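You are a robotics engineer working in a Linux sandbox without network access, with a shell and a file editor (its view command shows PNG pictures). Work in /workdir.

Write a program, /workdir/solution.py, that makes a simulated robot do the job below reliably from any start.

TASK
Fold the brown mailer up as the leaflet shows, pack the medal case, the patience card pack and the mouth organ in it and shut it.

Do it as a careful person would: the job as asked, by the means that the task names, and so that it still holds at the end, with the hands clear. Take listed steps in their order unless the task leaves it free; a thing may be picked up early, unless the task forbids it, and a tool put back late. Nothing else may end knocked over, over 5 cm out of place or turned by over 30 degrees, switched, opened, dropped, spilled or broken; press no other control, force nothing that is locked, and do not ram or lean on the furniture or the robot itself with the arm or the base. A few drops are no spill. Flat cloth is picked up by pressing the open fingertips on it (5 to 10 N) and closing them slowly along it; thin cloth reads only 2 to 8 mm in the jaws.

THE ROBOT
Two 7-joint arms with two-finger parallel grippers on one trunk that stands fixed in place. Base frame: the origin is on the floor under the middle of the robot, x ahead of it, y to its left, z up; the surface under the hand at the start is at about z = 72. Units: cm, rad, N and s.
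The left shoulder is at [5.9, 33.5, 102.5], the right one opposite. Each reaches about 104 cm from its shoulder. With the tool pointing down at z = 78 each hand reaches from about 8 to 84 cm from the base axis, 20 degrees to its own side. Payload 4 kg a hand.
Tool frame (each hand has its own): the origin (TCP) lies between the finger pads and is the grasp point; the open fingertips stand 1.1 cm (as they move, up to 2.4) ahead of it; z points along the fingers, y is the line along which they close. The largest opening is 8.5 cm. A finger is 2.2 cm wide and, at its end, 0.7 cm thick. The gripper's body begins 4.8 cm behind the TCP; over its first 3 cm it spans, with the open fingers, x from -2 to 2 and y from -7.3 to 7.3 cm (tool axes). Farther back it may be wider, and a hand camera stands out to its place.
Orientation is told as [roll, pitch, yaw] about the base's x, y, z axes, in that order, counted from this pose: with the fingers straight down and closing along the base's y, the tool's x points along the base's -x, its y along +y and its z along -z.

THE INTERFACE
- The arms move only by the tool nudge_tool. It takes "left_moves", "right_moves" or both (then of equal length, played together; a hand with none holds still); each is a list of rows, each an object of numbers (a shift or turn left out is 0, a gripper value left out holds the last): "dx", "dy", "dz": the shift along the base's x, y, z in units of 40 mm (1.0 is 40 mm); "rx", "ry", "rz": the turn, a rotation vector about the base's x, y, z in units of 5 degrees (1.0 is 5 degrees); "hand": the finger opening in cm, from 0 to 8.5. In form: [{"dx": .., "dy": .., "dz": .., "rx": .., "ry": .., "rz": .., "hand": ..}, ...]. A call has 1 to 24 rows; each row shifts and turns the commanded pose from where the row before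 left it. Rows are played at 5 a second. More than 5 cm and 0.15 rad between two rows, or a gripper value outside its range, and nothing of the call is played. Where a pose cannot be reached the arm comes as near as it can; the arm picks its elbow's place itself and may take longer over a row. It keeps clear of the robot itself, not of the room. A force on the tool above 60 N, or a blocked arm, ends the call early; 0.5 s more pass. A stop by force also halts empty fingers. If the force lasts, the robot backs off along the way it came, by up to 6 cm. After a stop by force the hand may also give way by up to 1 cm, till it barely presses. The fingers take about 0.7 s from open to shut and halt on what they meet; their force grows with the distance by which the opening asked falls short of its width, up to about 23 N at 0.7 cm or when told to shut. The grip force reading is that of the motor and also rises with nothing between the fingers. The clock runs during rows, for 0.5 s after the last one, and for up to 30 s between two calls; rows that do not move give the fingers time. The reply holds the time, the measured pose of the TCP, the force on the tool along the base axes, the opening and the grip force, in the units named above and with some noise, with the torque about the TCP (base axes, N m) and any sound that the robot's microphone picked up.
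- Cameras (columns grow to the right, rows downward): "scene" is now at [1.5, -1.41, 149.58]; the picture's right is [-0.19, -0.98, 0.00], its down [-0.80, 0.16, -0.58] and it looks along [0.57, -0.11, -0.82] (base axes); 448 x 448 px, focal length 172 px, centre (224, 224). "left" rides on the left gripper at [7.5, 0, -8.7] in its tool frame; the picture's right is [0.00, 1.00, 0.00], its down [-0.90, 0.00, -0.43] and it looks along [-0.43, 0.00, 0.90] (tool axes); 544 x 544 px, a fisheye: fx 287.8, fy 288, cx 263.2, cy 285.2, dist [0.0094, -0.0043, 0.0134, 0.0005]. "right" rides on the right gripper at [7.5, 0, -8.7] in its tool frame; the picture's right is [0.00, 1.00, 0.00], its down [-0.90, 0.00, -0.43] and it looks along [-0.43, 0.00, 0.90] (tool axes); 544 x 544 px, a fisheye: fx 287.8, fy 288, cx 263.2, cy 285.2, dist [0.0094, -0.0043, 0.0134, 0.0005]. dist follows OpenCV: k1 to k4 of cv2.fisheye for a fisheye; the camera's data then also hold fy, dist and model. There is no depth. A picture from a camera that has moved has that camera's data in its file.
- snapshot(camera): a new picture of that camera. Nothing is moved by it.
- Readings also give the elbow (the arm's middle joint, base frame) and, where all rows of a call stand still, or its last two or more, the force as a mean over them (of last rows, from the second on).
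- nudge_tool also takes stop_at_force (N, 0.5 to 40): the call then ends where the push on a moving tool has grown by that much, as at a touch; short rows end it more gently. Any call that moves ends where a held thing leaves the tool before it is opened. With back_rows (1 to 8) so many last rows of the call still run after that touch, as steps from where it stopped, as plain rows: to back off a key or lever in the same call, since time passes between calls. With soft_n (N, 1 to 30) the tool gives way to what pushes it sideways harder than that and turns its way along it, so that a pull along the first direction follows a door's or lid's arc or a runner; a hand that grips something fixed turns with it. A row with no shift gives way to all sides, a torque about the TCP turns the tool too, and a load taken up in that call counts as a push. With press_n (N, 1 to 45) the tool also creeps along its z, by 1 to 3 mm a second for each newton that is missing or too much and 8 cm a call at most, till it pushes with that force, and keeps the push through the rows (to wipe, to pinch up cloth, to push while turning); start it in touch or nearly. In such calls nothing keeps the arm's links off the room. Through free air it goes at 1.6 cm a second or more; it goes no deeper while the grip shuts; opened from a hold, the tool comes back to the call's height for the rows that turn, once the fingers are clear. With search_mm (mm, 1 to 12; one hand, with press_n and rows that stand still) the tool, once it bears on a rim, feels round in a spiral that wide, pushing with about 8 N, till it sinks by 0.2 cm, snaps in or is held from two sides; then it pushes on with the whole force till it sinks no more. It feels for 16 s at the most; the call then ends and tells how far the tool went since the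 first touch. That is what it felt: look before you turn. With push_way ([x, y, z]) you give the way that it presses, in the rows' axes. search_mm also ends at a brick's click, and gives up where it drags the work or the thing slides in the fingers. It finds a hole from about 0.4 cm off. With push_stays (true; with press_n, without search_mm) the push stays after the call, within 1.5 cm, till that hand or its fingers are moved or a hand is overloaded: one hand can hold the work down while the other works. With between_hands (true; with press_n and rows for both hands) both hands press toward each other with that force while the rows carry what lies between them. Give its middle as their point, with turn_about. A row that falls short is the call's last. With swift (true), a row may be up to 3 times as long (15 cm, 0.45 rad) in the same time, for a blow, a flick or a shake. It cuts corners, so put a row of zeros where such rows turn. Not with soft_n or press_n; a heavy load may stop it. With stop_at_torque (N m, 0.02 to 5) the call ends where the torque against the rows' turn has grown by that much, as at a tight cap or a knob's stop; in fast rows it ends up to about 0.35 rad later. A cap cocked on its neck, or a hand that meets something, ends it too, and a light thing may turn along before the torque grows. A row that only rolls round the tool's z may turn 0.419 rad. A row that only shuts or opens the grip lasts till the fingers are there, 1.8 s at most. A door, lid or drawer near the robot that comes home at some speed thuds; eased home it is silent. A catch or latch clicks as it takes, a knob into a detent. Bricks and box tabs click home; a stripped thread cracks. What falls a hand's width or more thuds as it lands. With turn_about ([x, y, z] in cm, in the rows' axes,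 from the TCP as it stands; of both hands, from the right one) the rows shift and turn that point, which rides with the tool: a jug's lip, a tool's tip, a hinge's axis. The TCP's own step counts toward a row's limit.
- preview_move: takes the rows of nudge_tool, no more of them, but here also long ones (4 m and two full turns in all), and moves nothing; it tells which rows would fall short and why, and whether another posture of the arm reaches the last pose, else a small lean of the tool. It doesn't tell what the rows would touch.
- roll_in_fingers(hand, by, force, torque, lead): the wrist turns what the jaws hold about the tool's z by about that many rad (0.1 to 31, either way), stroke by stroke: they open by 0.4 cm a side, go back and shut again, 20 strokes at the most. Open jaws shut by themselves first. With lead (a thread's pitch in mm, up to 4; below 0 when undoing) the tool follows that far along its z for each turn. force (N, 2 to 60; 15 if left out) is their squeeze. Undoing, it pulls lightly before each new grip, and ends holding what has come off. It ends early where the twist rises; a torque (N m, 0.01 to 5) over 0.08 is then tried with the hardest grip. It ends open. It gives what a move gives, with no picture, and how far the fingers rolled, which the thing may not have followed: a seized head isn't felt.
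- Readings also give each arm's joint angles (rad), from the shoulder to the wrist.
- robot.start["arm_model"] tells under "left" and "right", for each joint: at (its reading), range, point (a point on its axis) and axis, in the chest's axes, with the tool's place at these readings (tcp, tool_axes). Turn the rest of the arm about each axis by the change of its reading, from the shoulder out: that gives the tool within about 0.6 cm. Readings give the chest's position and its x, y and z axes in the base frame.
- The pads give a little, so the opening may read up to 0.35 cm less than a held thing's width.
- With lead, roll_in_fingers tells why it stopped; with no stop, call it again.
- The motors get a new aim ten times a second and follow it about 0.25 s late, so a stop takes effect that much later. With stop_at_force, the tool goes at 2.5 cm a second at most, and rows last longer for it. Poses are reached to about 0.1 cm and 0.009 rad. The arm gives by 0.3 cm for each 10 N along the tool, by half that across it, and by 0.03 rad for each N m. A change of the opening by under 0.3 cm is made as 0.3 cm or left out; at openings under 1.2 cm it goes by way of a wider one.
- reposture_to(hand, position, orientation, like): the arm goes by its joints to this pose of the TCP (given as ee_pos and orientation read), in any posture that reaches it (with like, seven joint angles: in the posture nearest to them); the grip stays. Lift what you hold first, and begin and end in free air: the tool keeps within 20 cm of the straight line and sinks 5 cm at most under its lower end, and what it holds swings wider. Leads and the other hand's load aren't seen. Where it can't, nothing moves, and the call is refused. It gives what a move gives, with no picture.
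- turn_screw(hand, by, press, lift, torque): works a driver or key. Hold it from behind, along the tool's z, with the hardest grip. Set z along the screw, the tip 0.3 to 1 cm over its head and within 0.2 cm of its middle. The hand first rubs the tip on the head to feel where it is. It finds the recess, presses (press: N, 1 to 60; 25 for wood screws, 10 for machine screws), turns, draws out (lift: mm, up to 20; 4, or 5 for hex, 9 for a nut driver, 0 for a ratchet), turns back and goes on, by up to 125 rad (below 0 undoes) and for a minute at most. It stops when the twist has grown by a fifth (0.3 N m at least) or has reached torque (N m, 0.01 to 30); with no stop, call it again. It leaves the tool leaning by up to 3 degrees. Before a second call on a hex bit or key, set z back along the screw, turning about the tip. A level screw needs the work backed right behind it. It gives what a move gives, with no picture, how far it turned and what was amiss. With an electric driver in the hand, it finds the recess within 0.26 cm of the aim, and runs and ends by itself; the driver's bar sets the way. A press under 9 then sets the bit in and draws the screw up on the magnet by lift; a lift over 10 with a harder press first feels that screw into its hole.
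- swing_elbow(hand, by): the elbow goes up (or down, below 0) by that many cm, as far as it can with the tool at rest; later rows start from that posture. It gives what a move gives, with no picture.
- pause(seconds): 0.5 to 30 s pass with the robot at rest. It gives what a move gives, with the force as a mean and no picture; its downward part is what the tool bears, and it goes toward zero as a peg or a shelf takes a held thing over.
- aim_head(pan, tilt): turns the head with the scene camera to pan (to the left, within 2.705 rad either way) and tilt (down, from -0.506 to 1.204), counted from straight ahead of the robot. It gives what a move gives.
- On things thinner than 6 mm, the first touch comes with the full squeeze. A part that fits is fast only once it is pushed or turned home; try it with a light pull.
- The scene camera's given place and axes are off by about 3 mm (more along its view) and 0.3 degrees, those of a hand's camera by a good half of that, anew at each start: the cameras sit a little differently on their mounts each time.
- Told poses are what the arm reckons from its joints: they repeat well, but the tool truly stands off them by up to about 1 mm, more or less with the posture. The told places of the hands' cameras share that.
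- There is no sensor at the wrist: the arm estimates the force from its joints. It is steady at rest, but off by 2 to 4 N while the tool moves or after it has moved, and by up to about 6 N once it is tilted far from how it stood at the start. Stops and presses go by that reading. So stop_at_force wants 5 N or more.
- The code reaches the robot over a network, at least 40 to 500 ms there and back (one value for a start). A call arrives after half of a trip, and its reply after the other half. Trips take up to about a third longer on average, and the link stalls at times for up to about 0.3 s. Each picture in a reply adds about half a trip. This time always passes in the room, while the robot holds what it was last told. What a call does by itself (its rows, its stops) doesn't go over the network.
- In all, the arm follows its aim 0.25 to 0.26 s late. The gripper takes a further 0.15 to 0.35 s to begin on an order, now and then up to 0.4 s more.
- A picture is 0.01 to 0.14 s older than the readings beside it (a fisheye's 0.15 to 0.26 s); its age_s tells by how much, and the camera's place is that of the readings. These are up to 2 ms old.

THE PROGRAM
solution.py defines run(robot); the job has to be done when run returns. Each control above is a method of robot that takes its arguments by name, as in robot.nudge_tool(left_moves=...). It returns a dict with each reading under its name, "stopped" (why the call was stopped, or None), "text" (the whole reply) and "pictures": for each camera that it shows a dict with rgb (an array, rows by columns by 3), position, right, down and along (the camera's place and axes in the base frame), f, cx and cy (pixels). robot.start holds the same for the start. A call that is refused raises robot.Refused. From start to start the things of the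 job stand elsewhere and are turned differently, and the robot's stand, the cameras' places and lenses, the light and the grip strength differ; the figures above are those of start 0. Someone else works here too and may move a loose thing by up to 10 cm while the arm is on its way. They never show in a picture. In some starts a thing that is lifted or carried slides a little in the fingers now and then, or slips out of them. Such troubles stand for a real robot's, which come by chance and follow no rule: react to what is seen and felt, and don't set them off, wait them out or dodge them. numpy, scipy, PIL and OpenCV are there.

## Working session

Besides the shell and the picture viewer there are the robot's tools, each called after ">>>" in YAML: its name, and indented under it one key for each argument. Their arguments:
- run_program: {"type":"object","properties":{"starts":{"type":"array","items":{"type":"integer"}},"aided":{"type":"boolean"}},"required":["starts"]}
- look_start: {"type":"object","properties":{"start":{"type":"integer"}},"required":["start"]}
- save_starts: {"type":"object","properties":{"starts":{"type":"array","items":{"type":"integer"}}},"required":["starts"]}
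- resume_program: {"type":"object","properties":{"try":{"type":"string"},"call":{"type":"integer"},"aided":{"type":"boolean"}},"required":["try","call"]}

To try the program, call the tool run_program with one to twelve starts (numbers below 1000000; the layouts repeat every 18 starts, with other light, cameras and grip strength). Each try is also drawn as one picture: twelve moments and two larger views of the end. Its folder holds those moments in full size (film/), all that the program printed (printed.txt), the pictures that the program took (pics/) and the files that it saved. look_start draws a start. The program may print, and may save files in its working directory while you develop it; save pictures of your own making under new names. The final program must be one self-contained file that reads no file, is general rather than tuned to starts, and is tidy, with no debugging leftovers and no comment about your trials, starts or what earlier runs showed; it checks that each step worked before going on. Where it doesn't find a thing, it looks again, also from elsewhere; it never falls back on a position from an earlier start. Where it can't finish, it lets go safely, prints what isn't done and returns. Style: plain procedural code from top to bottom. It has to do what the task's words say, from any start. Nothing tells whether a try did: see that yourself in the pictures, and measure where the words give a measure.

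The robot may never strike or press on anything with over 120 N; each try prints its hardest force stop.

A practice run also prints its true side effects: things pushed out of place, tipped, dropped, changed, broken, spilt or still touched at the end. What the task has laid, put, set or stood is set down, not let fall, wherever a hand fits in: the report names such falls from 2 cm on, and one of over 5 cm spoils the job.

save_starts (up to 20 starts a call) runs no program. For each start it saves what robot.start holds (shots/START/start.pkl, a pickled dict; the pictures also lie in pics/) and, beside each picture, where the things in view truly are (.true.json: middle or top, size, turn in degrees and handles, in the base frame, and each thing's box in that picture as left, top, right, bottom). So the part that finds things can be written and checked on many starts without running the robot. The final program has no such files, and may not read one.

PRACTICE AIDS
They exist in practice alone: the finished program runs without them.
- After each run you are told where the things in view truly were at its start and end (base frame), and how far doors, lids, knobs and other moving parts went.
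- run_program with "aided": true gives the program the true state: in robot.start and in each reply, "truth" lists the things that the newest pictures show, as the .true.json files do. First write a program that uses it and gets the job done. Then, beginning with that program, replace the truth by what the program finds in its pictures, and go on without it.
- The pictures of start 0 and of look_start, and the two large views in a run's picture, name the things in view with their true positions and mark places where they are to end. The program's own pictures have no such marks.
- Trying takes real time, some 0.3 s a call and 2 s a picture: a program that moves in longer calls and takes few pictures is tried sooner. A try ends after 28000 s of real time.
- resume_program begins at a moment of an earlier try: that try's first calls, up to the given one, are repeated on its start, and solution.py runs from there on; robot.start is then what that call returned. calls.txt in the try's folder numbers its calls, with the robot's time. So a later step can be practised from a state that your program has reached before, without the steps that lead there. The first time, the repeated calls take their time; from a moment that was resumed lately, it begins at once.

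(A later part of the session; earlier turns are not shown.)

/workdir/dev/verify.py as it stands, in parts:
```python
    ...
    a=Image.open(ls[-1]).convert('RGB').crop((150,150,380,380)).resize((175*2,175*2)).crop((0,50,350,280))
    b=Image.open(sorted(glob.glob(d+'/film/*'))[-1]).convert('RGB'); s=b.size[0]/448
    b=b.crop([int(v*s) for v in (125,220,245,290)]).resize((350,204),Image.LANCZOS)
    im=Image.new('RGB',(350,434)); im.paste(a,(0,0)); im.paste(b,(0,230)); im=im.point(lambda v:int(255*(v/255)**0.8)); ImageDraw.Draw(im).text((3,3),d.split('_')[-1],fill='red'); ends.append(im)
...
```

>>> run_program:
  starts: [55,41,37]
  aided: true

```text
start 55: the program ran to its end; ended at 256 s after 86 calls; force stops 0; side effects: post box front is still touched; picture: runs/069_start55/film.png
truly, at the start (base frame, cm): brown mailer middle [60.1, 22.2, 72.1], turned -80.0 degrees; medal case middle [70.7, -26.1, 74.0], turned -113.0 degrees; brown mailer inside top [60.5, 22.2, 72.3], turned -80.0 degrees; patience card pack middle [61.6, -22.4, 74.0], turned -127.0 degrees; mouth organ middle [53.4, -17.6, 74.1], turned -111.0 degrees; yellow job board middle [61.8, -22.0, 72.6], turned -117.0 degrees; brown mailer front wall middle [50.7, 20.5, 72.1], turned to 0.0 degrees (shut 90.0, open 0.0); brown mailer left front ear middle [48.7, 32.5, 72.1], turned to -0.0 degrees (shut 90.0, open 0.0); brown mailer left outer wall middle [57.7, 35.4, 72.1], turned to -0.0 degrees (shut 90.0, open 0.0); brown mailer right inner wall middle [63.8, 1.1, 72.1], turned to 0.0 degrees (shut 90.0, open 0.0); brown mailer right front ear middle [52.9, 8.6, 72.1], turned to -0.0 degrees (shut 90.0, open 0.0); brown mailer left wall top middle [57.0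, 39.4, 72.1], turned to 0.0 degrees (shut 90.0, open 0.0); brown mailer right wall top middle [63.1, 4.9, 72.1], turned to 0.0 degrees (shut 90.0, open 0.0); brown mailer left inner wall middle [56.3, 43.2, 72.1], turned to 0.0 degrees (shut 90.0, open 0.0); brown mailer right outer wall middle [62.4, 8.9, 72.1], turned to -0.0 degrees (shut 90.0, open 0.0); brown mailer back wall middle [69.5, 23.8, 72.1], turned to -0.0 degrees (shut 90.0, open 0.0)
truly, at the end (base frame, cm): brown mailer middle [53.9, 27.8, 72.1], turned -138.0 degrees; medal case middle [70.7, -26.1, 74.0], turned -113.0 degrees; brown mailer inside top [54.2, 27.5, 72.3], turned -138.0 degrees; patience card pack middle [61.6, -22.4, 74.0], turned -127.0 degrees; mouth organ middle [53.4, -17.6, 74.1], turned -111.0 degrees; brown mailer front wall middle [50.0, 32.2, 75.8], turned to 90.1 degrees (shut 90.0, open 0.0); brown mailer right wall top middle [41.0, 16.1, 72.2], turned to -0.0 degrees (shut 90.0, open 0.0); brown mailer right inner wall middle [38.1, 13.5, 72.2], turned to -0.0 degrees (shut 90.0, open 0.0); brown mailer right outer wall middle [43.9, 18.8, 72.2], turned to 0.1 degrees (shut 90.0, open 0.0); brown mailer right back ear middle [50.3, 17.5, 76.5], turned to 86.7 degrees (shut 90.0, open 0.0); brown mailer left front ear middle [58.9, 36.7, 75.7], turned to 86.1 degrees (shut 90.0, open 0.0); brown mailer right front ear middle [44.6, 23.7, 75.7], turned to 85.1 degrees (shut 90.0, open 0.0); brown mailer right lid wing middle [53.5, 11.2, 83.6], turned to 0.1 degrees (shut 90.0, open 0.0); brown mailer back wall middle [59.1, 22.1, 75.4], turned to 61.6 degrees (shut 90.0, open 0.0); brown mailer left back ear middle [64.8, 30.5, 76.5], turned to 80.6 degrees (shut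 90.0, open 0.0); brown mailer left outer wall middle [64.0, 36.9, 72.2], turned to 0.1 degrees (shut 90.0, open 0.0)
truly, parts that move: brown mailer front wall turns from 90 (shut) to 0 (open) degrees: 0 at the start, 0 to 157.7 on the way, 90.1 at the end; brown mailer left front ear turns from 90 (shut) to 0 (open) degrees: -0 at the start, -66.4 to 148.2 on the way, 86.1 at the end; brown mailer left outer wall turns from 90 (shut) to 0 (open) degrees: -0 at the start, -0.1 to 0.1 on the way, 0.1 at the end; brown mailer right inner wall turns from 90 (shut) to 0 (open) degrees: 0 at the start, 0 to 0 on the way, -0 at the end; brown mailer right front ear turns from 90 (shut) to 0 (open) degrees: -0 at the start, -66.4 to 146.2 on the way, 85.1 at the end; brown mailer left wall top turns from 90 (shut) to 0 (open) degrees: 0 at the start, 0 to 0.8 on the way, 0.8 at the end; brown mailer right wall top turns from 90 (shut) to 0 (open) degrees: 0 at the start, 0 to 0 on the way, -0 at the end; brown mailer left inner wall turns from 90 (shut) to 0 (open) degrees: 0 at the start, 0 to 0 on the way, -0 at the end

start 41: the program ran to its end; ended at 253 s after 86 calls; force stops 0; side effects: post box front is still touched; picture: runs/069_start41/film.png
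truly, at the start (base frame, cm): brown mailer middle [54.1, 14.7, 72.1], turned -62.0 degrees; medal case middle [66.9, -33.2, 74.0], turned 130.0 degrees; brown mailer inside top [54.4, 14.9, 72.3], turned -62.0 degrees; patience card pack middle [74.3, -26.7, 74.0], turned 116.0 degrees; mouth organ middle [82.2, -21.4, 74.1], turned 132.0 degrees; brown mailer front wall middle [45.7, 10.1, 72.1], turned to 0.0 degrees (shut 90.0, open 0.0); brown mailer left outer wall middle [47.6, 26.5, 72.1], turned to -0.0 degrees (shut 90.0, open 0.0); brown mailer back wall middle [62.5, 19.2, 72.1], turned to -0.0 degrees (shut 90.0, open 0.0); brown mailer left front ear middle [40.0, 20.9, 72.1], turned to -0.0 degrees (shut 90.0, open 0.0); brown mailer left back ear middle [56.6, 29.8, 72.1], turned to 0.0 degrees (shut 90.0, open 0.0); brown mailer left wall top middle [45.7, 30.1, 72.1], turned to 0.0 degrees (shut 90.0, open 0.0); brown mailer right outer wall middle [60.5, 2.8, 72.1], turned to -0.0 degrees (shut 90.0, open 0.0); brown mailer right front ear middle [51.6, -0.5, 72.1], turned to -0.0 degrees (shut 90.0, open 0.0); brown mailer left inner wall middle [43.9, 33.5, 72.1], turned to 0.0 degrees (shut 90.0, open 0.0); brown mailer right back ear middle [68.1, 8.5, 72.1], turned to 0.0 degrees (shut 90.0, open 0.0); brown mailer lid middle [70.7, 23.7, 72.1], turned to -0.0 degrees (shut 90.0, open 0.0)
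truly, at the end (base frame, cm): brown mailer middle [54.8, 27.9, 72.2], turned -138.0 degrees; medal case middle [66.9, -33.2, 74.0], turned 130.0 degrees; brown mailer inside top [55.0, 27.6, 72.3], turned -138.0 degrees; patience card pack middle [74.3, -26.7, 74.0], turned 116.0 degrees; mouth organ middle [82.2, -21.4, 74.1], turned 132.0 degrees; brown mailer front wall middle [50.8, 32.3, 75.8], turned to 89.9 degrees (shut 90.0, open 0.0); brown mailer right wall top middle [41.7, 16.2, 72.2], turned to 0.0 degrees (shut 90.0, open 0.0); brown mailer right inner wall middle [38.8, 13.6, 72.2], turned to -0.0 degrees (shut 90.0, open 0.0); brown mailer right outer wall middle [44.7, 18.9, 72.2], turned to 0.2 degrees (shut 90.0, open 0.0); brown mailer right back ear middle [51.0, 17.5, 76.5], turned to 84.5 degrees (shut 90.0, open 0.0); brown mailer left front ear middle [59.8, 36.8, 75.7], turned to 85.7 degrees (shut 90.0, open 0.0); brown mailer right front ear middle [45.4, 23.9, 75.7], turned to 86.8 degrees (shut 90.0, open 0.0); brown mailer right lid wing middle [54.3, 11.2, 83.6], turned to 0.2 degrees (shut 90.0, open 0.0); brown mailer back wall middle [59.9, 22.2, 75.4], turned to 61.6 degrees (shut 90.0, open 0.0); brown mailer left back ear middle [65.6, 30.5, 76.5], turned to 82.7 degrees (shut 90.0, open 0.0); brown mailer left outer wall middle [64.8, 36.9, 72.2], turned to 0.1 degrees (shut 90.0, open 0.0)
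truly, parts that move: brown mailer front wall turns from 90 (shut) to 0 (open) degrees: 0 at the start, 0 to 158.2 on the way, 89.9 at the end; brown mailer left outer wall turns from 90 (shut) to 0 (open) degrees: -0 at the start, -0.1 to 0.2 on the way, 0.1 at the end; brown mailer back wall turns from 90 (shut) to 0 (open) degrees: -0 at the start, -0 to 134.3 on the way, 61.6 at the end; brown mailer left front ear turns from 90 (shut) to 0 (open) degrees: -0 at the start, -68.2 to 148 on the way, 85.7 at the end; brown mailer left back ear turns from 90 (shut) to 0 (open) degrees: 0 at the start, -0.3 to 144.3 on the way, 82.7 at the end; brown mailer left wall top turns from 90 (shut) to 0 (open) degrees: 0 at the start, 0 to 0.8 on the way, 0.8 at the end; brown mailer right outer wall turns from 90 (shut) to 0 (open) degrees: -0 at the start, -0 to 0.3 on the way, 0.2 at the end; brown mailer right front ear turns from 90 (shut) to 0 (open) degrees: -0 at the start, -68.2 to 149.8 on the way, 86.8 at the end

start 37: the program ran to its end; ended at 204 s after 86 calls; force stops 0; side effects: post box front is still touched; picture: runs/069_start37/film.png
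truly, at the start (base frame, cm): brown mailer middle [60.1, 22.2, 72.1], turned -80.0 degrees; medal case middle [70.7, -26.1, 74.0], turned -113.0 degrees; brown mailer inside top [60.5, 22.2, 72.3], turned -80.0 degrees; patience card pack middle [61.6, -22.4, 74.0], turned -127.0 degrees; mouth organ middle [53.4, -17.6, 74.1], turned -111.0 degrees; brown mailer front wall middle [50.7, 20.5, 72.1], turned to 0.0 degrees (shut 90.0, open 0.0); brown mailer left front ear middle [48.7, 32.5, 72.1], turned to -0.0 degrees (shut 90.0, open 0.0); brown mailer right front ear middle [52.9, 8.6, 72.1], turned to -0.0 degrees (shut 90.0, open 0.0); brown mailer left outer wall middle [57.7, 35.4, 72.1], turned to -0.0 degrees (shut 90.0, open 0.0); brown mailer right outer wall middle [62.4, 8.9, 72.1], turned to -0.0 degrees (shut 90.0, open 0.0); yellow job board middle [61.8, -22.0, 72.6], turned -117.0 degrees; brown mailer back wall middle [69.5, 23.8, 72.1], turned to -0.0 degrees (shut 90.0, open 0.0); brown mailer left wall top middle [57.0, 39.4, 72.1], turned to 0.0 degrees (shut 90.0, open 0.0); brown mailer right wall top middle [63.1, 4.9, 72.1], turned to 0.0 degrees (shut 90.0, open 0.0); brown mailer left back ear middle [67.2, 35.8, 72.1], turned to 0.0 degrees (shut 90.0, open 0.0); brown mailer right back ear middle [71.5, 11.8, 72.1], turned to 0.0 degrees (shut 90.0, open 0.0)
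truly, at the end (base frame, cm): brown mailer middle [54.5, 27.9, 72.2], turned -138.0 degrees; medal case middle [70.7, -26.1, 74.0], turned -113.0 degrees; brown mailer inside top [54.7, 27.6, 72.3], turned -138.0 degrees; patience card pack middle [61.6, -22.4, 74.0], turned -127.0 degrees; mouth organ middle [53.4, -17.6, 74.1], turned -111.0 degrees; brown mailer front wall middle [50.5, 32.3, 75.8], turned to 89.6 degrees (shut 90.0, open 0.0); brown mailer right wall top middle [41.5, 16.2, 72.2], turned to 0.0 degrees (shut 90.0, open 0.0); brown mailer right inner wall middle [38.6, 13.5, 72.3], turned to -0.0 degrees (shut 90.0, open 0.0); brown mailer right outer wall middle [44.5, 18.8, 72.2], turned to 0.0 degrees (shut 90.0, open 0.0); brown mailer right back ear middle [50.9, 17.3, 76.6], turned to 84.4 degrees (shut 90.0, open 0.0); brown mailer left front ear middle [59.5, 36.8, 75.7], turned to 85.7 degrees (shut 90.0, open 0.0); brown mailer right front ear middle [45.1, 23.8, 75.8], turned to 84.5 degrees (shut 90.0, open 0.0); brown mailer right lid wing middle [54.5, 10.9, 83.4], turned to 0.3 degrees (shut 90.0, open 0.0); brown mailer back wall middle [59.7, 22.1, 75.3], turned to 59.1 degrees (shut 90.0, open 0.0); brown mailer left back ear middle [65.4, 30.4, 76.5], turned to 82.6 degrees (shut 90.0, open 0.0); brown mailer left outer wall middle [64.5, 36.9, 72.2], turned to 0.4 degrees (shut 90.0, open 0.0)
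truly, parts that move: brown mailer front wall turns from 90 (shut) to 0 (open) degrees: 0 at the start, 0 to 155.7 on the way, 89.6 at the end; brown mailer left front ear turns from 90 (shut) to 0 (open) degrees: -0 at the start, -59.9 to 149.6 on the way, 85.7 at the end; brown mailer right front ear turns from 90 (shut) to 0 (open) degrees: -0 at the start, -59.9 to 146.8 on the way, 84.5 at the end; brown mailer left outer wall turns from 90 (shut) to 0 (open) degrees: -0 at the start, -0.1 to 0.4 on the way, 0.4 at the end; brown mailer right outer wall turns from 90 (shut) to 0 (open) degrees: -0 at the start, -0 to 0.4 on the way, 0 at the end; brown mailer back wall turns from 90 (shut) to 0 (open) degrees: -0 at the start, -0 to 134.4 on the way, 59.1 at the end; brown mailer left wall top turns from 90 (shut) to 0 (open) degrees: 0 at the start, 0 to 0.8 on the way, 0.8 at the end; brown mailer right wall top turns from 90 (shut) to 0 (open) degrees: 0 at the start, 0 to 0 on the way, 0 at the end
```

```bash
cd /workdir; ./lg 3 | grep -v "find_blank\|shove"
```

```text
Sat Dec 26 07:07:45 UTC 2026
runs/069_start37 86 203.5 s snapshot
  [fold_front_wall] 84s [48.5, 25.7, 18.0] was -0.5,0,2 saw 0,0,0 m .22 FW=89>90 
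  [fold_back_wall] 96s [57.5, 26.9, 135.0] was 0.1,-0.1,0 saw 0,0,-0 m .23 
  [fold_back_wall] 122s [57.7, 27.0, 135.0] was 0.1,0.2,-0 saw -0.2,0,-1 m .21 BW=72>72 
  [fold_ear] 142s [57.5, 27.1, 135.0] was -0.1,0.1,0 saw -0.1,-0.3,0 m .24 BW=67>67 LFE=86>85 
  [fold_ear] 158s [57.6, 27.1, 135.0] was 0,0.1,0 saw -0.2,0.1,-1 m .24 BW=62>63 LBE=83>86 
  [fold_ear] 184s [54.5, 28.0, 312.0] was 0,0,0 saw -0.1,-0.1,0 m .26 BW=61>61 RFE=84>83 
  [fold_ear] 201s [54.5, 27.9, 312.0] was -0.1,0.1,0 saw -0.1,-0.3,0 m .22 BW=59>58 RBE=84>85 
end LFE=86 RFE=84 LBE=83 RBE=84 -0.1,-0.1,0 z72.2 tilt0[1.6,1.0,0.6,2.1,-0.3,-0.6,1.9] t=201 |l e[0,0,0] F[-1,1,-1] g0.3 |r e[0,0,0] F[-1,-2,1] g0
edge 40.00000000000017 cpu 35
runs/069_start41 86 252.3 s snapshot
  [fold_front_wall] 100s [48.7, 20.7, 16.0] was -0.1,-0.1,1 saw 0.1,0,0 m .16 .16 FW=92>91 
  [fold_back_wall] 120s [57.8, 26.9, 135.0] was 0.1,-0.1,0 saw -0.2,-0.2,-0 m .17 .17 
  [fold_back_wall] 152s [57.9, 27.0, 134.0] was -0.1,0,1 saw -0.1,0.1,0 m .19 .19 BW=74>73 
  [fold_ear] 180s [57.9, 27.0, 135.0] was 0.1,0.1,0 saw -0.2,-0.1,-0 m .27 BW=68>68 LFE=86>85 
  [fold_ear] 199s [57.9, 27.0, 135.0] was 0.1,0.1,0 saw 0.1,0,-0 m .28 BW=63>64 LBE=83>84 
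  [fold_ear] 230s [54.8, 27.9, 312.0] was -0.1,0.1,0 saw -0.2,0.1,0 m .19 BW=64>64 RFE=87>85 
  [fold_ear] 249s [54.8, 27.9, 312.0] was -0.1,0.1,0 saw 0,-0.4,-0 m .16 BW=61>64 RBE=84>84 
end LFE=86 RFE=87 LBE=83 RBE=84 0,-0.2,-0 z72.2 tilt0[1.6,1.0,0.6,2.1,-0.3,-0.6,1.8] t=249 |l e[0,0,0] F[0,0,1] g0.3 |r e[0,0,0] F[1,0,2] g0
edge 40.300000000000175 cpu 52
runs/069_start55 86 255.7 s snapshot
  [fold_front_wall] 104s [48.3, 25.6, 19.0] was -0.2,-0.1,1 saw -0.2,0.2,-0 m .19 .19 FW=92>91 
  [fold_back_wall] 124s [57.1, 27.1, 135.0] was -0.1,0.1,0 saw 0.1,0.2,-0 m .19 .19 
  [fold_back_wall] 158s [57.2, 27.1, 135.0] was 0.1,0.2,-0 saw 0.2,0.2,-1 m .22 BW=74>73 
  [fold_ear] 182s [57.3, 27.2, 135.0] was 0,0.3,0 saw 0.2,0.1,0 m .24 BW=68>70 LFE=86>88 
  [fold_ear] 200s [57.4, 27.2, 135.0] was 0.1,0.4,0 saw 0.3,0,0 m .24 BW=64>66 LBE=81>81 
  [fold_ear] 232s [53.9, 27.9, 312.0] was 0.1,0.2,0 saw -0.1,-0.2,-1 m .20 BW=64>66 RFE=85>85 
  [fold_ear] 252s [53.9, 27.8, 312.0] was 0,0.3,0 saw 0.1,-0.5,-1 m .18 BW=62>64 RBE=87>88 
end LFE=86 RFE=85 LBE=81 RBE=87 0.1,-0.2,-0 z72.1 tilt0[1.6,1.0,0.6,2.1,-0.4,-0.6,1.9] t=252 |l e[0,0,0] F[0,2,8] g0.3 |r e[0,0,0] F[0,-3,2] g0
edge 39.600000000000165 cpu 49
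```

```bash
cd /workdir; cat src/[a-f]_*.py > solution.py; python3 -m py_compile solution.py; diff dev/final_065.py solution.py; cp solution.py dev/final_070.py; sed -i "s/b=b.crop(\[int(v\*s) for v in (125,220,245,290)\]).resize((350,204),Image.LANCZOS)/b=b.resize((204,204),Image.LANCZOS)/; s/sorted(glob.glob(d+'\/film\/\*'))\[-1\]).convert('RGB')/d+'\/film.png').convert('RGB').crop((160,660,480,980))/" dev/verify.py
```

```text
383c383,384
<     rough = max(range(-6, 115, 4), key=lambda angle: score(angle, 1) + 12 * (abs(angle - angles[crease]) < 12))
---
>     choices = range(-70 if 'front ear' in crease else -6, 115, 4)
>     rough = max(choices, key=lambda angle: score(angle, 1) + 12 * (abs(angle - angles[crease]) < 12))
711,712c712,713
<     """Push an ear in. The back wall gives way meanwhile, so its ears are pushed low down, with the hand rolled
<     so as to pass under the lid's wing."""
---
>     """Push an ear in. The front ears are fetched from far out, since folding their wall bends them outward. The back
>     wall gives way meanwhile, so its ears are pushed low down, with the hand rolled so as to pass under the lid's wing."""
728c729
<     first = -24 if end > 0 else -42
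---
>     first = -24 if end > 0 else -66
730c731
<     move(right=[at(angle) for angle in np.linspace(first, 150, 13)[1:]])
---
>     move(right=[at(angle) for angle in np.linspace(first, 150, 13 if end > 0 else 15)[1:]])
```

>>> run_program:
  starts: [73,58,59,60,61,62,63,64,65,66,67,68]
  aided: false

```text
start 73: the program ran to its end; ended at 651 s after 315 calls; force stops 0; side effects: none; picture: runs/070_start73/film.png
truly, at the start (base frame, cm): brown mailer middle [60.1, 22.2, 72.1], turned -80.0 degrees; medal case middle [70.7, -26.1, 74.0], turned -113.0 degrees; brown mailer inside top [60.5, 22.2, 72.3], turned -80.0 degrees; patience card pack middle [61.6, -22.4, 74.0], turned -127.0 degrees; mouth organ middle [53.4, -17.6, 74.1], turned -111.0 degrees; yellow job board middle [61.8, -22.0, 72.6], turned -117.0 degrees; brown mailer front wall middle [50.7, 20.5, 72.1], turned to 0.0 degrees (shut 90.0, open 0.0); brown mailer left front ear middle [48.7, 32.5, 72.1], turned to -0.0 degrees (shut 90.0, open 0.0); brown mailer left outer wall middle [57.7, 35.4, 72.1], turned to -0.0 degrees (shut 90.0, open 0.0); brown mailer right front ear middle [52.9, 8.6, 72.1], turned to -0.0 degrees (shut 90.0, open 0.0); brown mailer left wall top middle [57.0, 39.4, 72.1], turned to 0.0 degrees (shut 90.0, open 0.0); brown mailer right inner wall middle [63.8, 1.1, 72.1], turned to 0.0 degrees (shut 90.0, open 0.0); brown mailer right outer wall middle [62.4, 8.9, 72.1], turned to -0.0 degrees (shut 90.0, open 0.0); brown mailer left inner wall middle [56.3, 43.2, 72.1], turned to 0.0 degrees (shut 90.0, open 0.0); brown mailer back wall middle [69.5, 23.8, 72.1], turned to -0.0 degrees (shut 90.0, open 0.0); brown mailer right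 wall top middle [63.1, 4.9, 72.1], turned to 0.0 degrees (shut 90.0, open 0.0)
truly, at the end (base frame, cm): brown mailer left wall top middle [48.9, 29.5, 79.5], turned to 88.0 degrees (shut 90.0, open 0.0); brown mailer left outer wall middle [48.9, 29.8, 75.8], turned to 89.6 degrees (shut 90.0, open 0.0); brown mailer lid middle [48.9, 20.0, 79.2], turned to 91.3 degrees (shut 90.0, open 0.0); brown mailer front wall middle [42.9, 20.0, 75.8], turned to 89.3 degrees (shut 90.0, open 0.0); brown mailer right wall top middle [48.8, 10.4, 79.5], turned to 88.8 degrees (shut 90.0, open 0.0); brown mailer right inner wall middle [48.8, 10.8, 75.9], turned to 90.7 degrees (shut 90.0, open 0.0); brown mailer right outer wall middle [48.8, 10.1, 75.8], turned to 89.6 degrees (shut 90.0, open 0.0); yellow job board middle [61.8, -22.0, 72.6], turned -117.0 degrees
truly, parts that move: brown mailer front wall turns from 90 (shut) to 0 (open) degrees: 0 at the start, 0 to 158 on the way, 89.3 at the end; brown mailer left front ear turns from 90 (shut) to 0 (open) degrees: -0 at the start, -67.2 to 147.8 on the way, 89.5 at the end; brown mailer left outer wall turns from 90 (shut) to 0 (open) degrees: -0 at the start, -0.1 to 90 on the way, 89.6 at the end; brown mailer right front ear turns from 90 (shut) to 0 (open) degrees: -0 at the start, -67.2 to 148.6 on the way, 89.5 at the end; brown mailer left wall top turns from 90 (shut) to 0 (open) degrees: 0 at the start, 0 to 98.2 on the way, 88 at the end; brown mailer right inner wall turns from 90 (shut) to 0 (open) degrees: 0 at the start, 0 to 110.8 on the way, 90.7 at the end; brown mailer right outer wall turns from 90 (shut) to 0 (open) degrees: -0 at the start, -0 to 90 on the way, 89.6 at the end; brown mailer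 left inner wall turns from 90 (shut) to 0 (open) degrees: 0 at the start, 0 to 109.8 on the way, 91.4 at the end
Try 1 failed: the mailer has moved.
The mailer is folded, packed and shut.

start 58: the program ran to its end; ended at 597 s after 280 calls; force stops 0; side effects: none; picture: runs/070_start58/film.png
truly, at the start (base frame, cm): brown mailer middle [59.3, 19.5, 72.1], turned -110.0 degrees; medal case middle [62.9, -16.1, 74.0], turned 38.0 degrees; brown mailer inside top [59.6, 19.4, 72.3], turned -110.0 degrees; patience card pack middle [69.1, -23.7, 74.0], turned 24.0 degrees; mouth organ middle [74.0, -31.9, 74.1], turned 40.0 degrees; yellow job board middle [68.7, -24.0, 72.6], turned 34.0 degrees; brown mailer front wall middle [50.3, 22.7, 72.1], turned to 0.0 degrees (shut 90.0, open 0.0); brown mailer right front ear middle [46.3, 11.3, 72.1], turned to -0.0 degrees (shut 90.0, open 0.0); brown mailer right outer wall middle [54.7, 6.8, 72.1], turned to -0.0 degrees (shut 90.0, open 0.0); brown mailer right wall top middle [53.4, 3.1, 72.1], turned to 0.0 degrees (shut 90.0, open 0.0); brown mailer right back ear middle [64.0, 4.9, 72.1], turned to 0.0 degrees (shut 90.0, open 0.0); brown mailer back wall middle [68.3, 16.3, 72.1], turned to -0.0 degrees (shut 90.0, open 0.0); brown mailer right inner wall middle [52.0, -0.6, 72.1], turned to 0.0 degrees (shut 90.0, open 0.0); brown mailer left front ear middle [54.5, 34.1, 72.1], turned to -0.0 degrees (shut 90.0, open 0.0); brown mailer left outer wall middle [63.8, 32.2, 72.1], turned to -0.0 degrees (shut 90.0, open 0.0); brown mailer left back ear middle [72.2, 27.8, 72.1], turned to 0.0 degrees (shut 90.0, open 0.0)
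truly, at the end (base frame, cm): brown mailer left wall top middle [48.6, 29.6, 79.5], turned to 90.0 degrees (shut 90.0, open 0.0); brown mailer left outer wall middle [48.5, 30.0, 75.8], turned to 89.6 degrees (shut 90.0, open 0.0); brown mailer left lid wing middle [48.7, 28.7, 76.5], turned to 93.4 degrees (shut 90.0, open 0.0); brown mailer lid middle [48.7, 20.1, 79.2], turned to 91.3 degrees (shut 90.0, open 0.0); brown mailer front wall middle [42.8, 20.0, 75.8], turned to 89.3 degrees (shut 90.0, open 0.0); brown mailer back wall middle [54.6, 20.2, 75.8], turned to 91.0 degrees (shut 90.0, open 0.0); brown mailer right wall top middle [48.9, 10.6, 79.5], turned to 87.6 degrees (shut 90.0, open 0.0); brown mailer right inner wall middle [48.9, 11.0, 75.9], turned to 91.8 degrees (shut 90.0, open 0.0); brown mailer right outer wall middle [48.9, 10.3, 75.8], turned to 89.6 degrees (shut 90.0, open 0.0); yellow job board middle [68.7, -24.0, 72.6], turned 34.0 degrees
truly, parts that move: brown mailer front wall turns from 90 (shut) to 0 (open) degrees: 0 at the start, 0 to 155.9 on the way, 89.3 at the end; brown mailer right front ear turns from 90 (shut) to 0 (open) degrees: -0 at the start, -60.6 to 148.4 on the way, 89.5 at the end; brown mailer right outer wall turns from 90 (shut) to 0 (open) degrees: -0 at the start, -0 to 90 on the way, 89.6 at the end; brown mailer right wall top turns from 90 (shut) to 0 (open) degrees: 0 at the start, 0 to 98.9 on the way, 87.6 at the end; brown mailer right back ear turns from 90 (shut) to 0 (open) degrees: 0 at the start, -0.5 to 150.1 on the way, 89.5 at the end; brown mailer back wall turns from 90 (shut) to 0 (open) degrees: -0 at the start, -0 to 134.5 on the way, 91 at the end; brown mailer right inner wall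 turns from 90 (shut) to 0 (open) degrees: 0 at the start, 0 to 109.1 on the way, 91.8 at the end; brown mailer left front ear turns from 90 (shut) to 0 (open) degrees: -0 at the start, -60.6 to 146.2 on the way, 89.5 at the end
The mailer is folded, packed and shut.

start 59: the program ran to its end; ended at 573 s after 290 calls; force stops 0; side effects: none; picture: runs/070_start59/film.png
truly, at the start (base frame, cm): brown mailer middle [54.1, 14.7, 72.1], turned -62.0 degrees; medal case middle [66.9, -33.2, 74.0], turned 130.0 degrees; brown mailer inside top [54.4, 14.9, 72.3], turned -62.0 degrees; patience card pack middle [74.3, -26.7, 74.0], turned 116.0 degrees; mouth organ middle [82.2, -21.4, 74.1], turned 132.0 degrees; brown mailer front wall middle [45.7, 10.1, 72.1], turned to 0.0 degrees (shut 90.0, open 0.0); brown mailer back wall middle [62.5, 19.2, 72.1], turned to -0.0 degrees (shut 90.0, open 0.0); brown mailer left outer wall middle [47.6, 26.5, 72.1], turned to -0.0 degrees (shut 90.0, open 0.0); brown mailer left front ear middle [40.0, 20.9, 72.1], turned to -0.0 degrees (shut 90.0, open 0.0); brown mailer right outer wall middle [60.5, 2.8, 72.1], turned to -0.0 degrees (shut 90.0, open 0.0); brown mailer left back ear middle [56.6, 29.8, 72.1], turned to 0.0 degrees (shut 90.0, open 0.0); brown mailer right front ear middle [51.6, -0.5, 72.1], turned to -0.0 degrees (shut 90.0, open 0.0); brown mailer left wall top middle [45.7, 30.1, 72.1], turned to 0.0 degrees (shut 90.0, open 0.0); brown mailer right back ear middle [68.1, 8.5, 72.1], turned to 0.0 degrees (shut 90.0, open 0.0); brown mailer right wall top middle [62.4, -0.7, 72.1], turned to 0.0 degrees (shut 90.0, open 0.0); brown mailer left inner wall middle [43.9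, 33.5, 72.1], turned to 0.0 degrees (shut 90.0, open 0.0)
truly, at the end (base frame, cm): brown mailer middle [49.2, 20.0, 72.1], turned -90.0 degrees; medal case middle [49.5, 24.4, 73.1], turned 179.0 degrees; brown mailer inside top [49.6, 20.0, 72.3], turned -90.0 degrees; patience card pack middle [85.3, -19.1, 74.0], turned 104.0 degrees; mouth organ middle [90.1, -19.8, 73.7], turned 108.0 degrees; brown mailer left lid wing middle [55.3, 31.4, 85.2], turned to 0.1 degrees (shut 90.0, open 0.0); brown mailer left wall top middle [49.3, 29.5, 79.5], turned to 87.5 degrees (shut 90.0, open 0.0); brown mailer left front ear middle [46.0, 29.5, 75.7], turned to 89.5 degrees (shut 90.0, open 0.0); brown mailer left outer wall middle [49.3, 29.9, 75.8], turned to 89.6 degrees (shut 90.0, open 0.0); brown mailer left inner wall middle [49.3, 29.1, 75.9], turned to 92.0 degrees (shut 90.0, open 0.0); brown mailer left back ear middle [52.6, 29.5, 75.7], turned to 89.5 degrees (shut 90.0, open 0.0); brown mailer tuck flap middle [55.2, 20.0, 94.2], turned to 1.1 degrees (shut 90.0, open 0.0); brown mailer right lid wing middle [55.2, 8.5, 85.2], turned to 0.1 degrees (shut 90.0, open 0.0); brown mailer lid middle [55.2, 20.0, 85.2], turned to 0.2 degrees (shut 90.0, open 0.0); brown mailer right wall top middle [49.2, 10.5, 79.5], turned to 90.1 degrees (shut 90.0, open 0.0); brown mailer front wall middle [43.3, 20.0, 75.8], turned to 90.2 degrees (shut 90.0, open 0.0)
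truly, parts that move: brown mailer front wall turns from 90 (shut) to 0 (open) degrees: 0 at the start, 0 to 158.7 on the way, 90.2 at the end; brown mailer back wall turns from 90 (shut) to 0 (open) degrees: -0 at the start, -0 to 134.4 on the way, 89.4 at the end; brown mailer left outer wall turns from 90 (shut) to 0 (open) degrees: -0 at the start, -0.1 to 90 on the way, 89.6 at the end; brown mailer left front ear turns from 90 (shut) to 0 (open) degrees: -0 at the start, -69.7 to 147.2 on the way, 89.5 at the end; brown mailer right outer wall turns from 90 (shut) to 0 (open) degrees: -0 at the start, -0 to 90.2 on the way, 89.6 at the end; brown mailer left back ear turns from 90 (shut) to 0 (open) degrees: 0 at the start, -0.4 to 141.2 on the way, 89.5 at the end; brown mailer right front ear turns from 90 (shut) to 0 (open) degrees: -0 at the start, -69.7 to 148.9 on the way, 89.5 at the end; brown mailer left wall top turns from 90 (shut) to 0 (open) degrees: 0 at the start, 0 to 98.4 on the way, 87.5 at the end
Try 1 failed: the patience card pack is not between the fingers.
Try 2 failed: the patience card pack is not between the fingers.
Try 3 failed: the patience card pack is not between the fingers.
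Try 4 failed: the patience card pack is not between the fingers.
Stopped: four tries have failed. Not done: packing the patience card pack, packing the mouth organ, the flap, the right wing, the left wing, shutting the lid.

start 60: the program ran to its end; ended at 577 s after 279 calls; force stops 0; side effects: none; picture: runs/070_start60/film.png
truly, at the start (base frame, cm): brown mailer middle [56.1, 18.3, 72.1], turned -53.0 degrees; medal case middle [59.3, -23.3, 74.0], turned 93.0 degrees; brown mailer inside top [56.4, 18.6, 72.3], turned -53.0 degrees; patience card pack middle [69.2, -22.6, 74.0], turned 79.0 degrees; mouth organ middle [78.6, -23.4, 74.1], turned 95.0 degrees; brown mailer left outer wall middle [48.0, 29.1, 72.1], turned to -0.0 degrees (shut 90.0, open 0.0); brown mailer front wall middle [48.5, 12.6, 72.1], turned to 0.0 degrees (shut 90.0, open 0.0); brown mailer left front ear middle [41.3, 22.4, 72.1], turned to -0.0 degrees (shut 90.0, open 0.0); brown mailer left wall top middle [45.6, 32.3, 72.1], turned to 0.0 degrees (shut 90.0, open 0.0); brown mailer back wall middle [63.8, 24.1, 72.1], turned to -0.0 degrees (shut 90.0, open 0.0); brown mailer left back ear middle [56.4, 33.7, 72.1], turned to 0.0 degrees (shut 90.0, open 0.0); brown mailer left inner wall middle [43.3, 35.5, 72.1], turned to 0.0 degrees (shut 90.0, open 0.0); brown mailer right front ear middle [55.8, 3.0, 72.1], turned to -0.0 degrees (shut 90.0, open 0.0); brown mailer right outer wall middle [64.2, 7.5, 72.1], turned to -0.0 degrees (shut 90.0, open 0.0); brown mailer right back ear middle [70.9, 14.3, 72.1], turned to 0.0 degrees (shut 90.0, open 0.0); brown mailer left lid wing middle [64.4, 38.8, 72.1], turned to 0.0 degrees (shut 90.0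, open 0.0)
truly, at the end (base frame, cm): brown mailer left wall top middle [49.0, 29.6, 79.5], turned to 88.4 degrees (shut 90.0, open 0.0); brown mailer left outer wall middle [49.0, 29.9, 75.8], turned to 89.6 degrees (shut 90.0, open 0.0); brown mailer left lid wing middle [49.1, 28.6, 76.5], turned to 93.4 degrees (shut 90.0, open 0.0); brown mailer lid middle [48.9, 20.1, 79.2], turned to 91.3 degrees (shut 90.0, open 0.0); brown mailer front wall middle [43.0, 20.1, 75.8], turned to 89.2 degrees (shut 90.0, open 0.0); brown mailer right wall top middle [48.9, 10.6, 79.5], turned to 87.1 degrees (shut 90.0, open 0.0); brown mailer right inner wall middle [48.9, 10.9, 75.9], turned to 92.3 degrees (shut 90.0, open 0.0); brown mailer right outer wall middle [48.9, 10.2, 75.8], turned to 89.6 degrees (shut 90.0, open 0.0); yellow job board middle [69.1, -23.1, 72.6], turned 89.0 degrees
truly, parts that move: brown mailer left outer wall turns from 90 (shut) to 0 (open) degrees: -0 at the start, -0.1 to 90 on the way, 89.6 at the end; brown mailer front wall turns from 90 (shut) to 0 (open) degrees: 0 at the start, 0 to 158.3 on the way, 89.2 at the end; brown mailer left front ear turns from 90 (shut) to 0 (open) degrees: -0 at the start, -68.3 to 143.2 on the way, 89.5 at the end; brown mailer left wall top turns from 90 (shut) to 0 (open) degrees: 0 at the start, 0 to 98.7 on the way, 88.4 at the end; brown mailer back wall turns from 90 (shut) to 0 (open) degrees: -0 at the start, -0 to 134.5 on the way, 91 at the end; brown mailer left back ear turns from 90 (shut) to 0 (open) degrees: 0 at the start, -0.5 to 141.3 on the way, 89.5 at the end; brown mailer left inner wall turns from 90 (shut) to 0 (open) degrees: 0 at the start, 0 to 108.9 on the way, 91 at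 the end; brown mailer right front ear turns from 90 (shut) to 0 (open) degrees: -0 at the start, -68.3 to 144.3 on the way, 89.5 at the end
The mailer is folded, packed and shut.

start 61: the program ran to its end; ended at 554 s after 312 calls; force stops 0; side effects: order cards is still touched; picture: runs/070_start61/film.png
truly, at the start (base frame, cm): brown mailer middle [57.0, 36.0, 72.1], turned -100.0 degrees; medal case middle [65.7, -0.3, 74.0], turned 3.0 degrees; brown mailer inside top [57.4, 35.9, 72.3], turned -100.0 degrees; patience card pack middle [66.5, -10.1, 74.0], turned -11.0 degrees; mouth organ middle [65.9, -19.6, 74.1], turned 5.0 degrees; yellow job board middle [66.0, -10.1, 72.6], turned -1.0 degrees; brown mailer front wall middle [47.6, 37.7, 72.1], turned to 0.0 degrees (shut 90.0, open 0.0); brown mailer left front ear middle [50.0, 49.6, 72.1], turned to -0.0 degrees (shut 90.0, open 0.0); brown mailer left outer wall middle [59.5, 49.2, 72.1], turned to -0.0 degrees (shut 90.0, open 0.0); brown mailer left wall top middle [60.2, 53.2, 72.1], turned to 0.0 degrees (shut 90.0, open 0.0); brown mailer back wall middle [66.4, 34.2, 72.1], turned to -0.0 degrees (shut 90.0, open 0.0); brown mailer right front ear middle [45.5, 25.7, 72.1], turned to -0.0 degrees (shut 90.0, open 0.0); brown mailer left back ear middle [68.5, 46.2, 72.1], turned to 0.0 degrees (shut 90.0, open 0.0); brown mailer left inner wall middle [60.9, 57.0, 72.1], turned to 0.0 degrees (shut 90.0, open 0.0); brown mailer right outer wall middle [54.5, 22.7, 72.1], turned to -0.0 degrees (shut 90.0, open 0.0); brown mailer right inner wall middle [53.1, 14.9, 72.1], turned to 0.0 degrees (shut 90.0, open 0.0)
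truly, at the end (base frame, cm): brown mailer middle [49.0, 22.9, 72.1], turned -90.0 degrees; medal case middle [49.2, 27.4, 73.1], turned 0.0 degrees; brown mailer inside top [49.4, 22.9, 72.3], turned -90.0 degrees; patience card pack middle [50.3, -0.4, 82.1], turned -2.0 degrees; mouth organ middle [65.9, -19.6, 74.1], turned 5.0 degrees; brown mailer front wall middle [43.1, 22.9, 75.8], turned to 89.9 degrees (shut 90.0, open 0.0); brown mailer right wall top middle [48.9, 13.4, 79.5], turned to 85.2 degrees (shut 90.0, open 0.0); brown mailer right inner wall middle [48.9, 13.8, 75.9], turned to 94.2 degrees (shut 90.0, open 0.0); brown mailer right outer wall middle [48.9, 13.1, 75.8], turned to 89.6 degrees (shut 90.0, open 0.0); brown mailer right lid wing middle [54.9, 11.5, 85.2], turned to 0.2 degrees (shut 90.0, open 0.0); brown mailer back wall middle [54.9, 22.9, 75.8], turned to 89.5 degrees (shut 90.0, open 0.0); brown mailer lid middle [55.0, 22.9, 85.2], turned to 0.2 degrees (shut 90.0, open 0.0); brown mailer left inner wall middle [49.0, 32.1, 75.8], turned to 88.1 degrees (shut 90.0, open 0.0); brown mailer left wall top middle [49.0, 32.4, 79.4], turned to 91.4 degrees (shut 90.0, open 0.0); brown mailer left outer wall middle [49.0, 32.8, 75.8], turned to 89.6 degrees (shut 90.0, open 0.0); brown mailer tuck flap middle [55.0, 22.9, 94.2], turned to 0.8 degrees (shut 90.0, open 0.0)
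truly, parts that move: brown mailer front wall turns from 90 (shut) to 0 (open) degrees: 0 at the start, 0 to 158.2 on the way, 89.9 at the end; brown mailer left front ear turns from 90 (shut) to 0 (open) degrees: -0 at the start, -68 to 145.6 on the way, 89.5 at the end; brown mailer left outer wall turns from 90 (shut) to 0 (open) degrees: -0 at the start, -0.1 to 90 on the way, 89.6 at the end; brown mailer left wall top turns from 90 (shut) to 0 (open) degrees: 0 at the start, 0 to 98.1 on the way, 91.4 at the end; brown mailer back wall turns from 90 (shut) to 0 (open) degrees: -0 at the start, -0 to 134 on the way, 89.5 at the end; brown mailer right front ear turns from 90 (shut) to 0 (open) degrees: -0 at the start, -68 to 146.9 on the way, 89.5 at the end; brown mailer left back ear turns from 90 (shut) to 0 (open) degrees: 0 at the start, 0 to 142.4 on the way, 89.5 at the end; brown mailer left inner wall turns from 90 (shut) to 0 (open) degrees: 0 at the start, 0 to 109.7 on the way, 88.1 at the end
Try 1 failed: the patience card pack is not between the fingers.
Try 2 failed: a pose is out of reach.
Try 3 failed: a pose is out of reach.
Try 4 failed: a pose is out of reach.
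Stopped: four tries have failed. Not done: packing the patience card pack, packing the mouth organ, the flap, the right wing, the left wing, shutting the lid.

start 62: the program ran to its end; ended at 595 s after 308 calls; force stops 0; side effects: none; picture: runs/070_start62/film.png
truly, at the start (base frame, cm): brown mailer middle [52.2, 16.7, 72.1], turned -113.0 degrees; medal case middle [55.5, -25.0, 74.0], turned 106.0 degrees; brown mailer inside top [52.5, 16.5, 72.3], turned -113.0 degrees; patience card pack middle [64.9, -22.1, 74.0], turned 92.0 degrees; mouth organ middle [74.3, -20.6, 74.1], turned 108.0 degrees; brown mailer front wall middle [43.4, 20.4, 72.1], turned to 0.0 degrees (shut 90.0, open 0.0); brown mailer back wall middle [60.9, 12.9, 72.1], turned to -0.0 degrees (shut 90.0, open 0.0); brown mailer left outer wall middle [57.5, 29.1, 72.1], turned to -0.0 degrees (shut 90.0, open 0.0); brown mailer left front ear middle [48.3, 31.5, 72.1], turned to -0.0 degrees (shut 90.0, open 0.0); brown mailer right outer wall middle [46.8, 4.2, 72.1], turned to -0.0 degrees (shut 90.0, open 0.0); brown mailer left back ear middle [65.6, 24.1, 72.1], turned to 0.0 degrees (shut 90.0, open 0.0); brown mailer right front ear middle [38.7, 9.2, 72.1], turned to -0.0 degrees (shut 90.0, open 0.0); brown mailer left wall top middle [59.1, 32.7, 72.1], turned to 0.0 degrees (shut 90.0, open 0.0); brown mailer right back ear middle [56.0, 1.8, 72.1], turned to 0.0 degrees (shut 90.0, open 0.0); yellow job board middle [65.0, -22.6, 72.6], turned 102.0 degrees; brown mailer right wall top middle [45.2, 0.6, 72.1], turned to 0.0 degrees (shut 90.0, open 0.0)
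truly, at the end (base frame, cm): brown mailer middle [48.8, 19.9, 72.1], turned -89.0 degrees; brown mailer left wall top middle [48.6, 29.4, 79.5], turned to 87.2 degrees (shut 90.0, open 0.0); brown mailer left outer wall middle [48.6, 29.7, 75.8], turned to 89.6 degrees (shut 90.0, open 0.0); brown mailer lid middle [48.8, 19.9, 79.2], turned to 91.3 degrees (shut 90.0, open 0.0); brown mailer front wall middle [42.9, 19.7, 75.8], turned to 89.3 degrees (shut 90.0, open 0.0); brown mailer right wall top middle [49.0, 10.3, 79.5], turned to 87.1 degrees (shut 90.0, open 0.0); brown mailer right inner wall middle [49.0, 10.7, 75.9], turned to 92.3 degrees (shut 90.0, open 0.0); brown mailer right outer wall middle [49.0, 10.0, 75.8], turned to 89.6 degrees (shut 90.0, open 0.0); yellow job board middle [65.0, -22.6, 72.6], turned 102.0 degrees
truly, parts that move: brown mailer front wall turns from 90 (shut) to 0 (open) degrees: 0 at the start, 0 to 158.1 on the way, 89.3 at the end; brown mailer back wall turns from 90 (shut) to 0 (open) degrees: -0 at the start, -0 to 134.7 on the way, 91 at the end; brown mailer left outer wall turns from 90 (shut) to 0 (open) degrees: -0 at the start, -0.1 to 90.3 on the way, 89.6 at the end; brown mailer left front ear turns from 90 (shut) to 0 (open) degrees: -0 at the start, -68 to 148 on the way, 89.5 at the end; brown mailer right outer wall turns from 90 (shut) to 0 (open) degrees: -0 at the start, -0 to 90.1 on the way, 89.6 at the end; brown mailer left back ear turns from 90 (shut) to 0 (open) degrees: 0 at the start, -0.7 to 144.8 on the way, 89.5 at the end; brown mailer right front ear turns from 90 (shut) to 0 (open) degrees: -0 at the start, -68 to 147.1 on the way, 89.5 at the end; brown mailer left wall top turns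 from 90 (shut) to 0 (open) degrees: 0 at the start, 0 to 98.2 on the way, 87.2 at the end
Try 1 failed: the medal case is not between the fingers.
The mailer is folded, packed and shut.

start 63: the program ran to its end; ended at 840 s after 386 calls; force stops 0; side effects: none; picture: runs/070_start63/film.png
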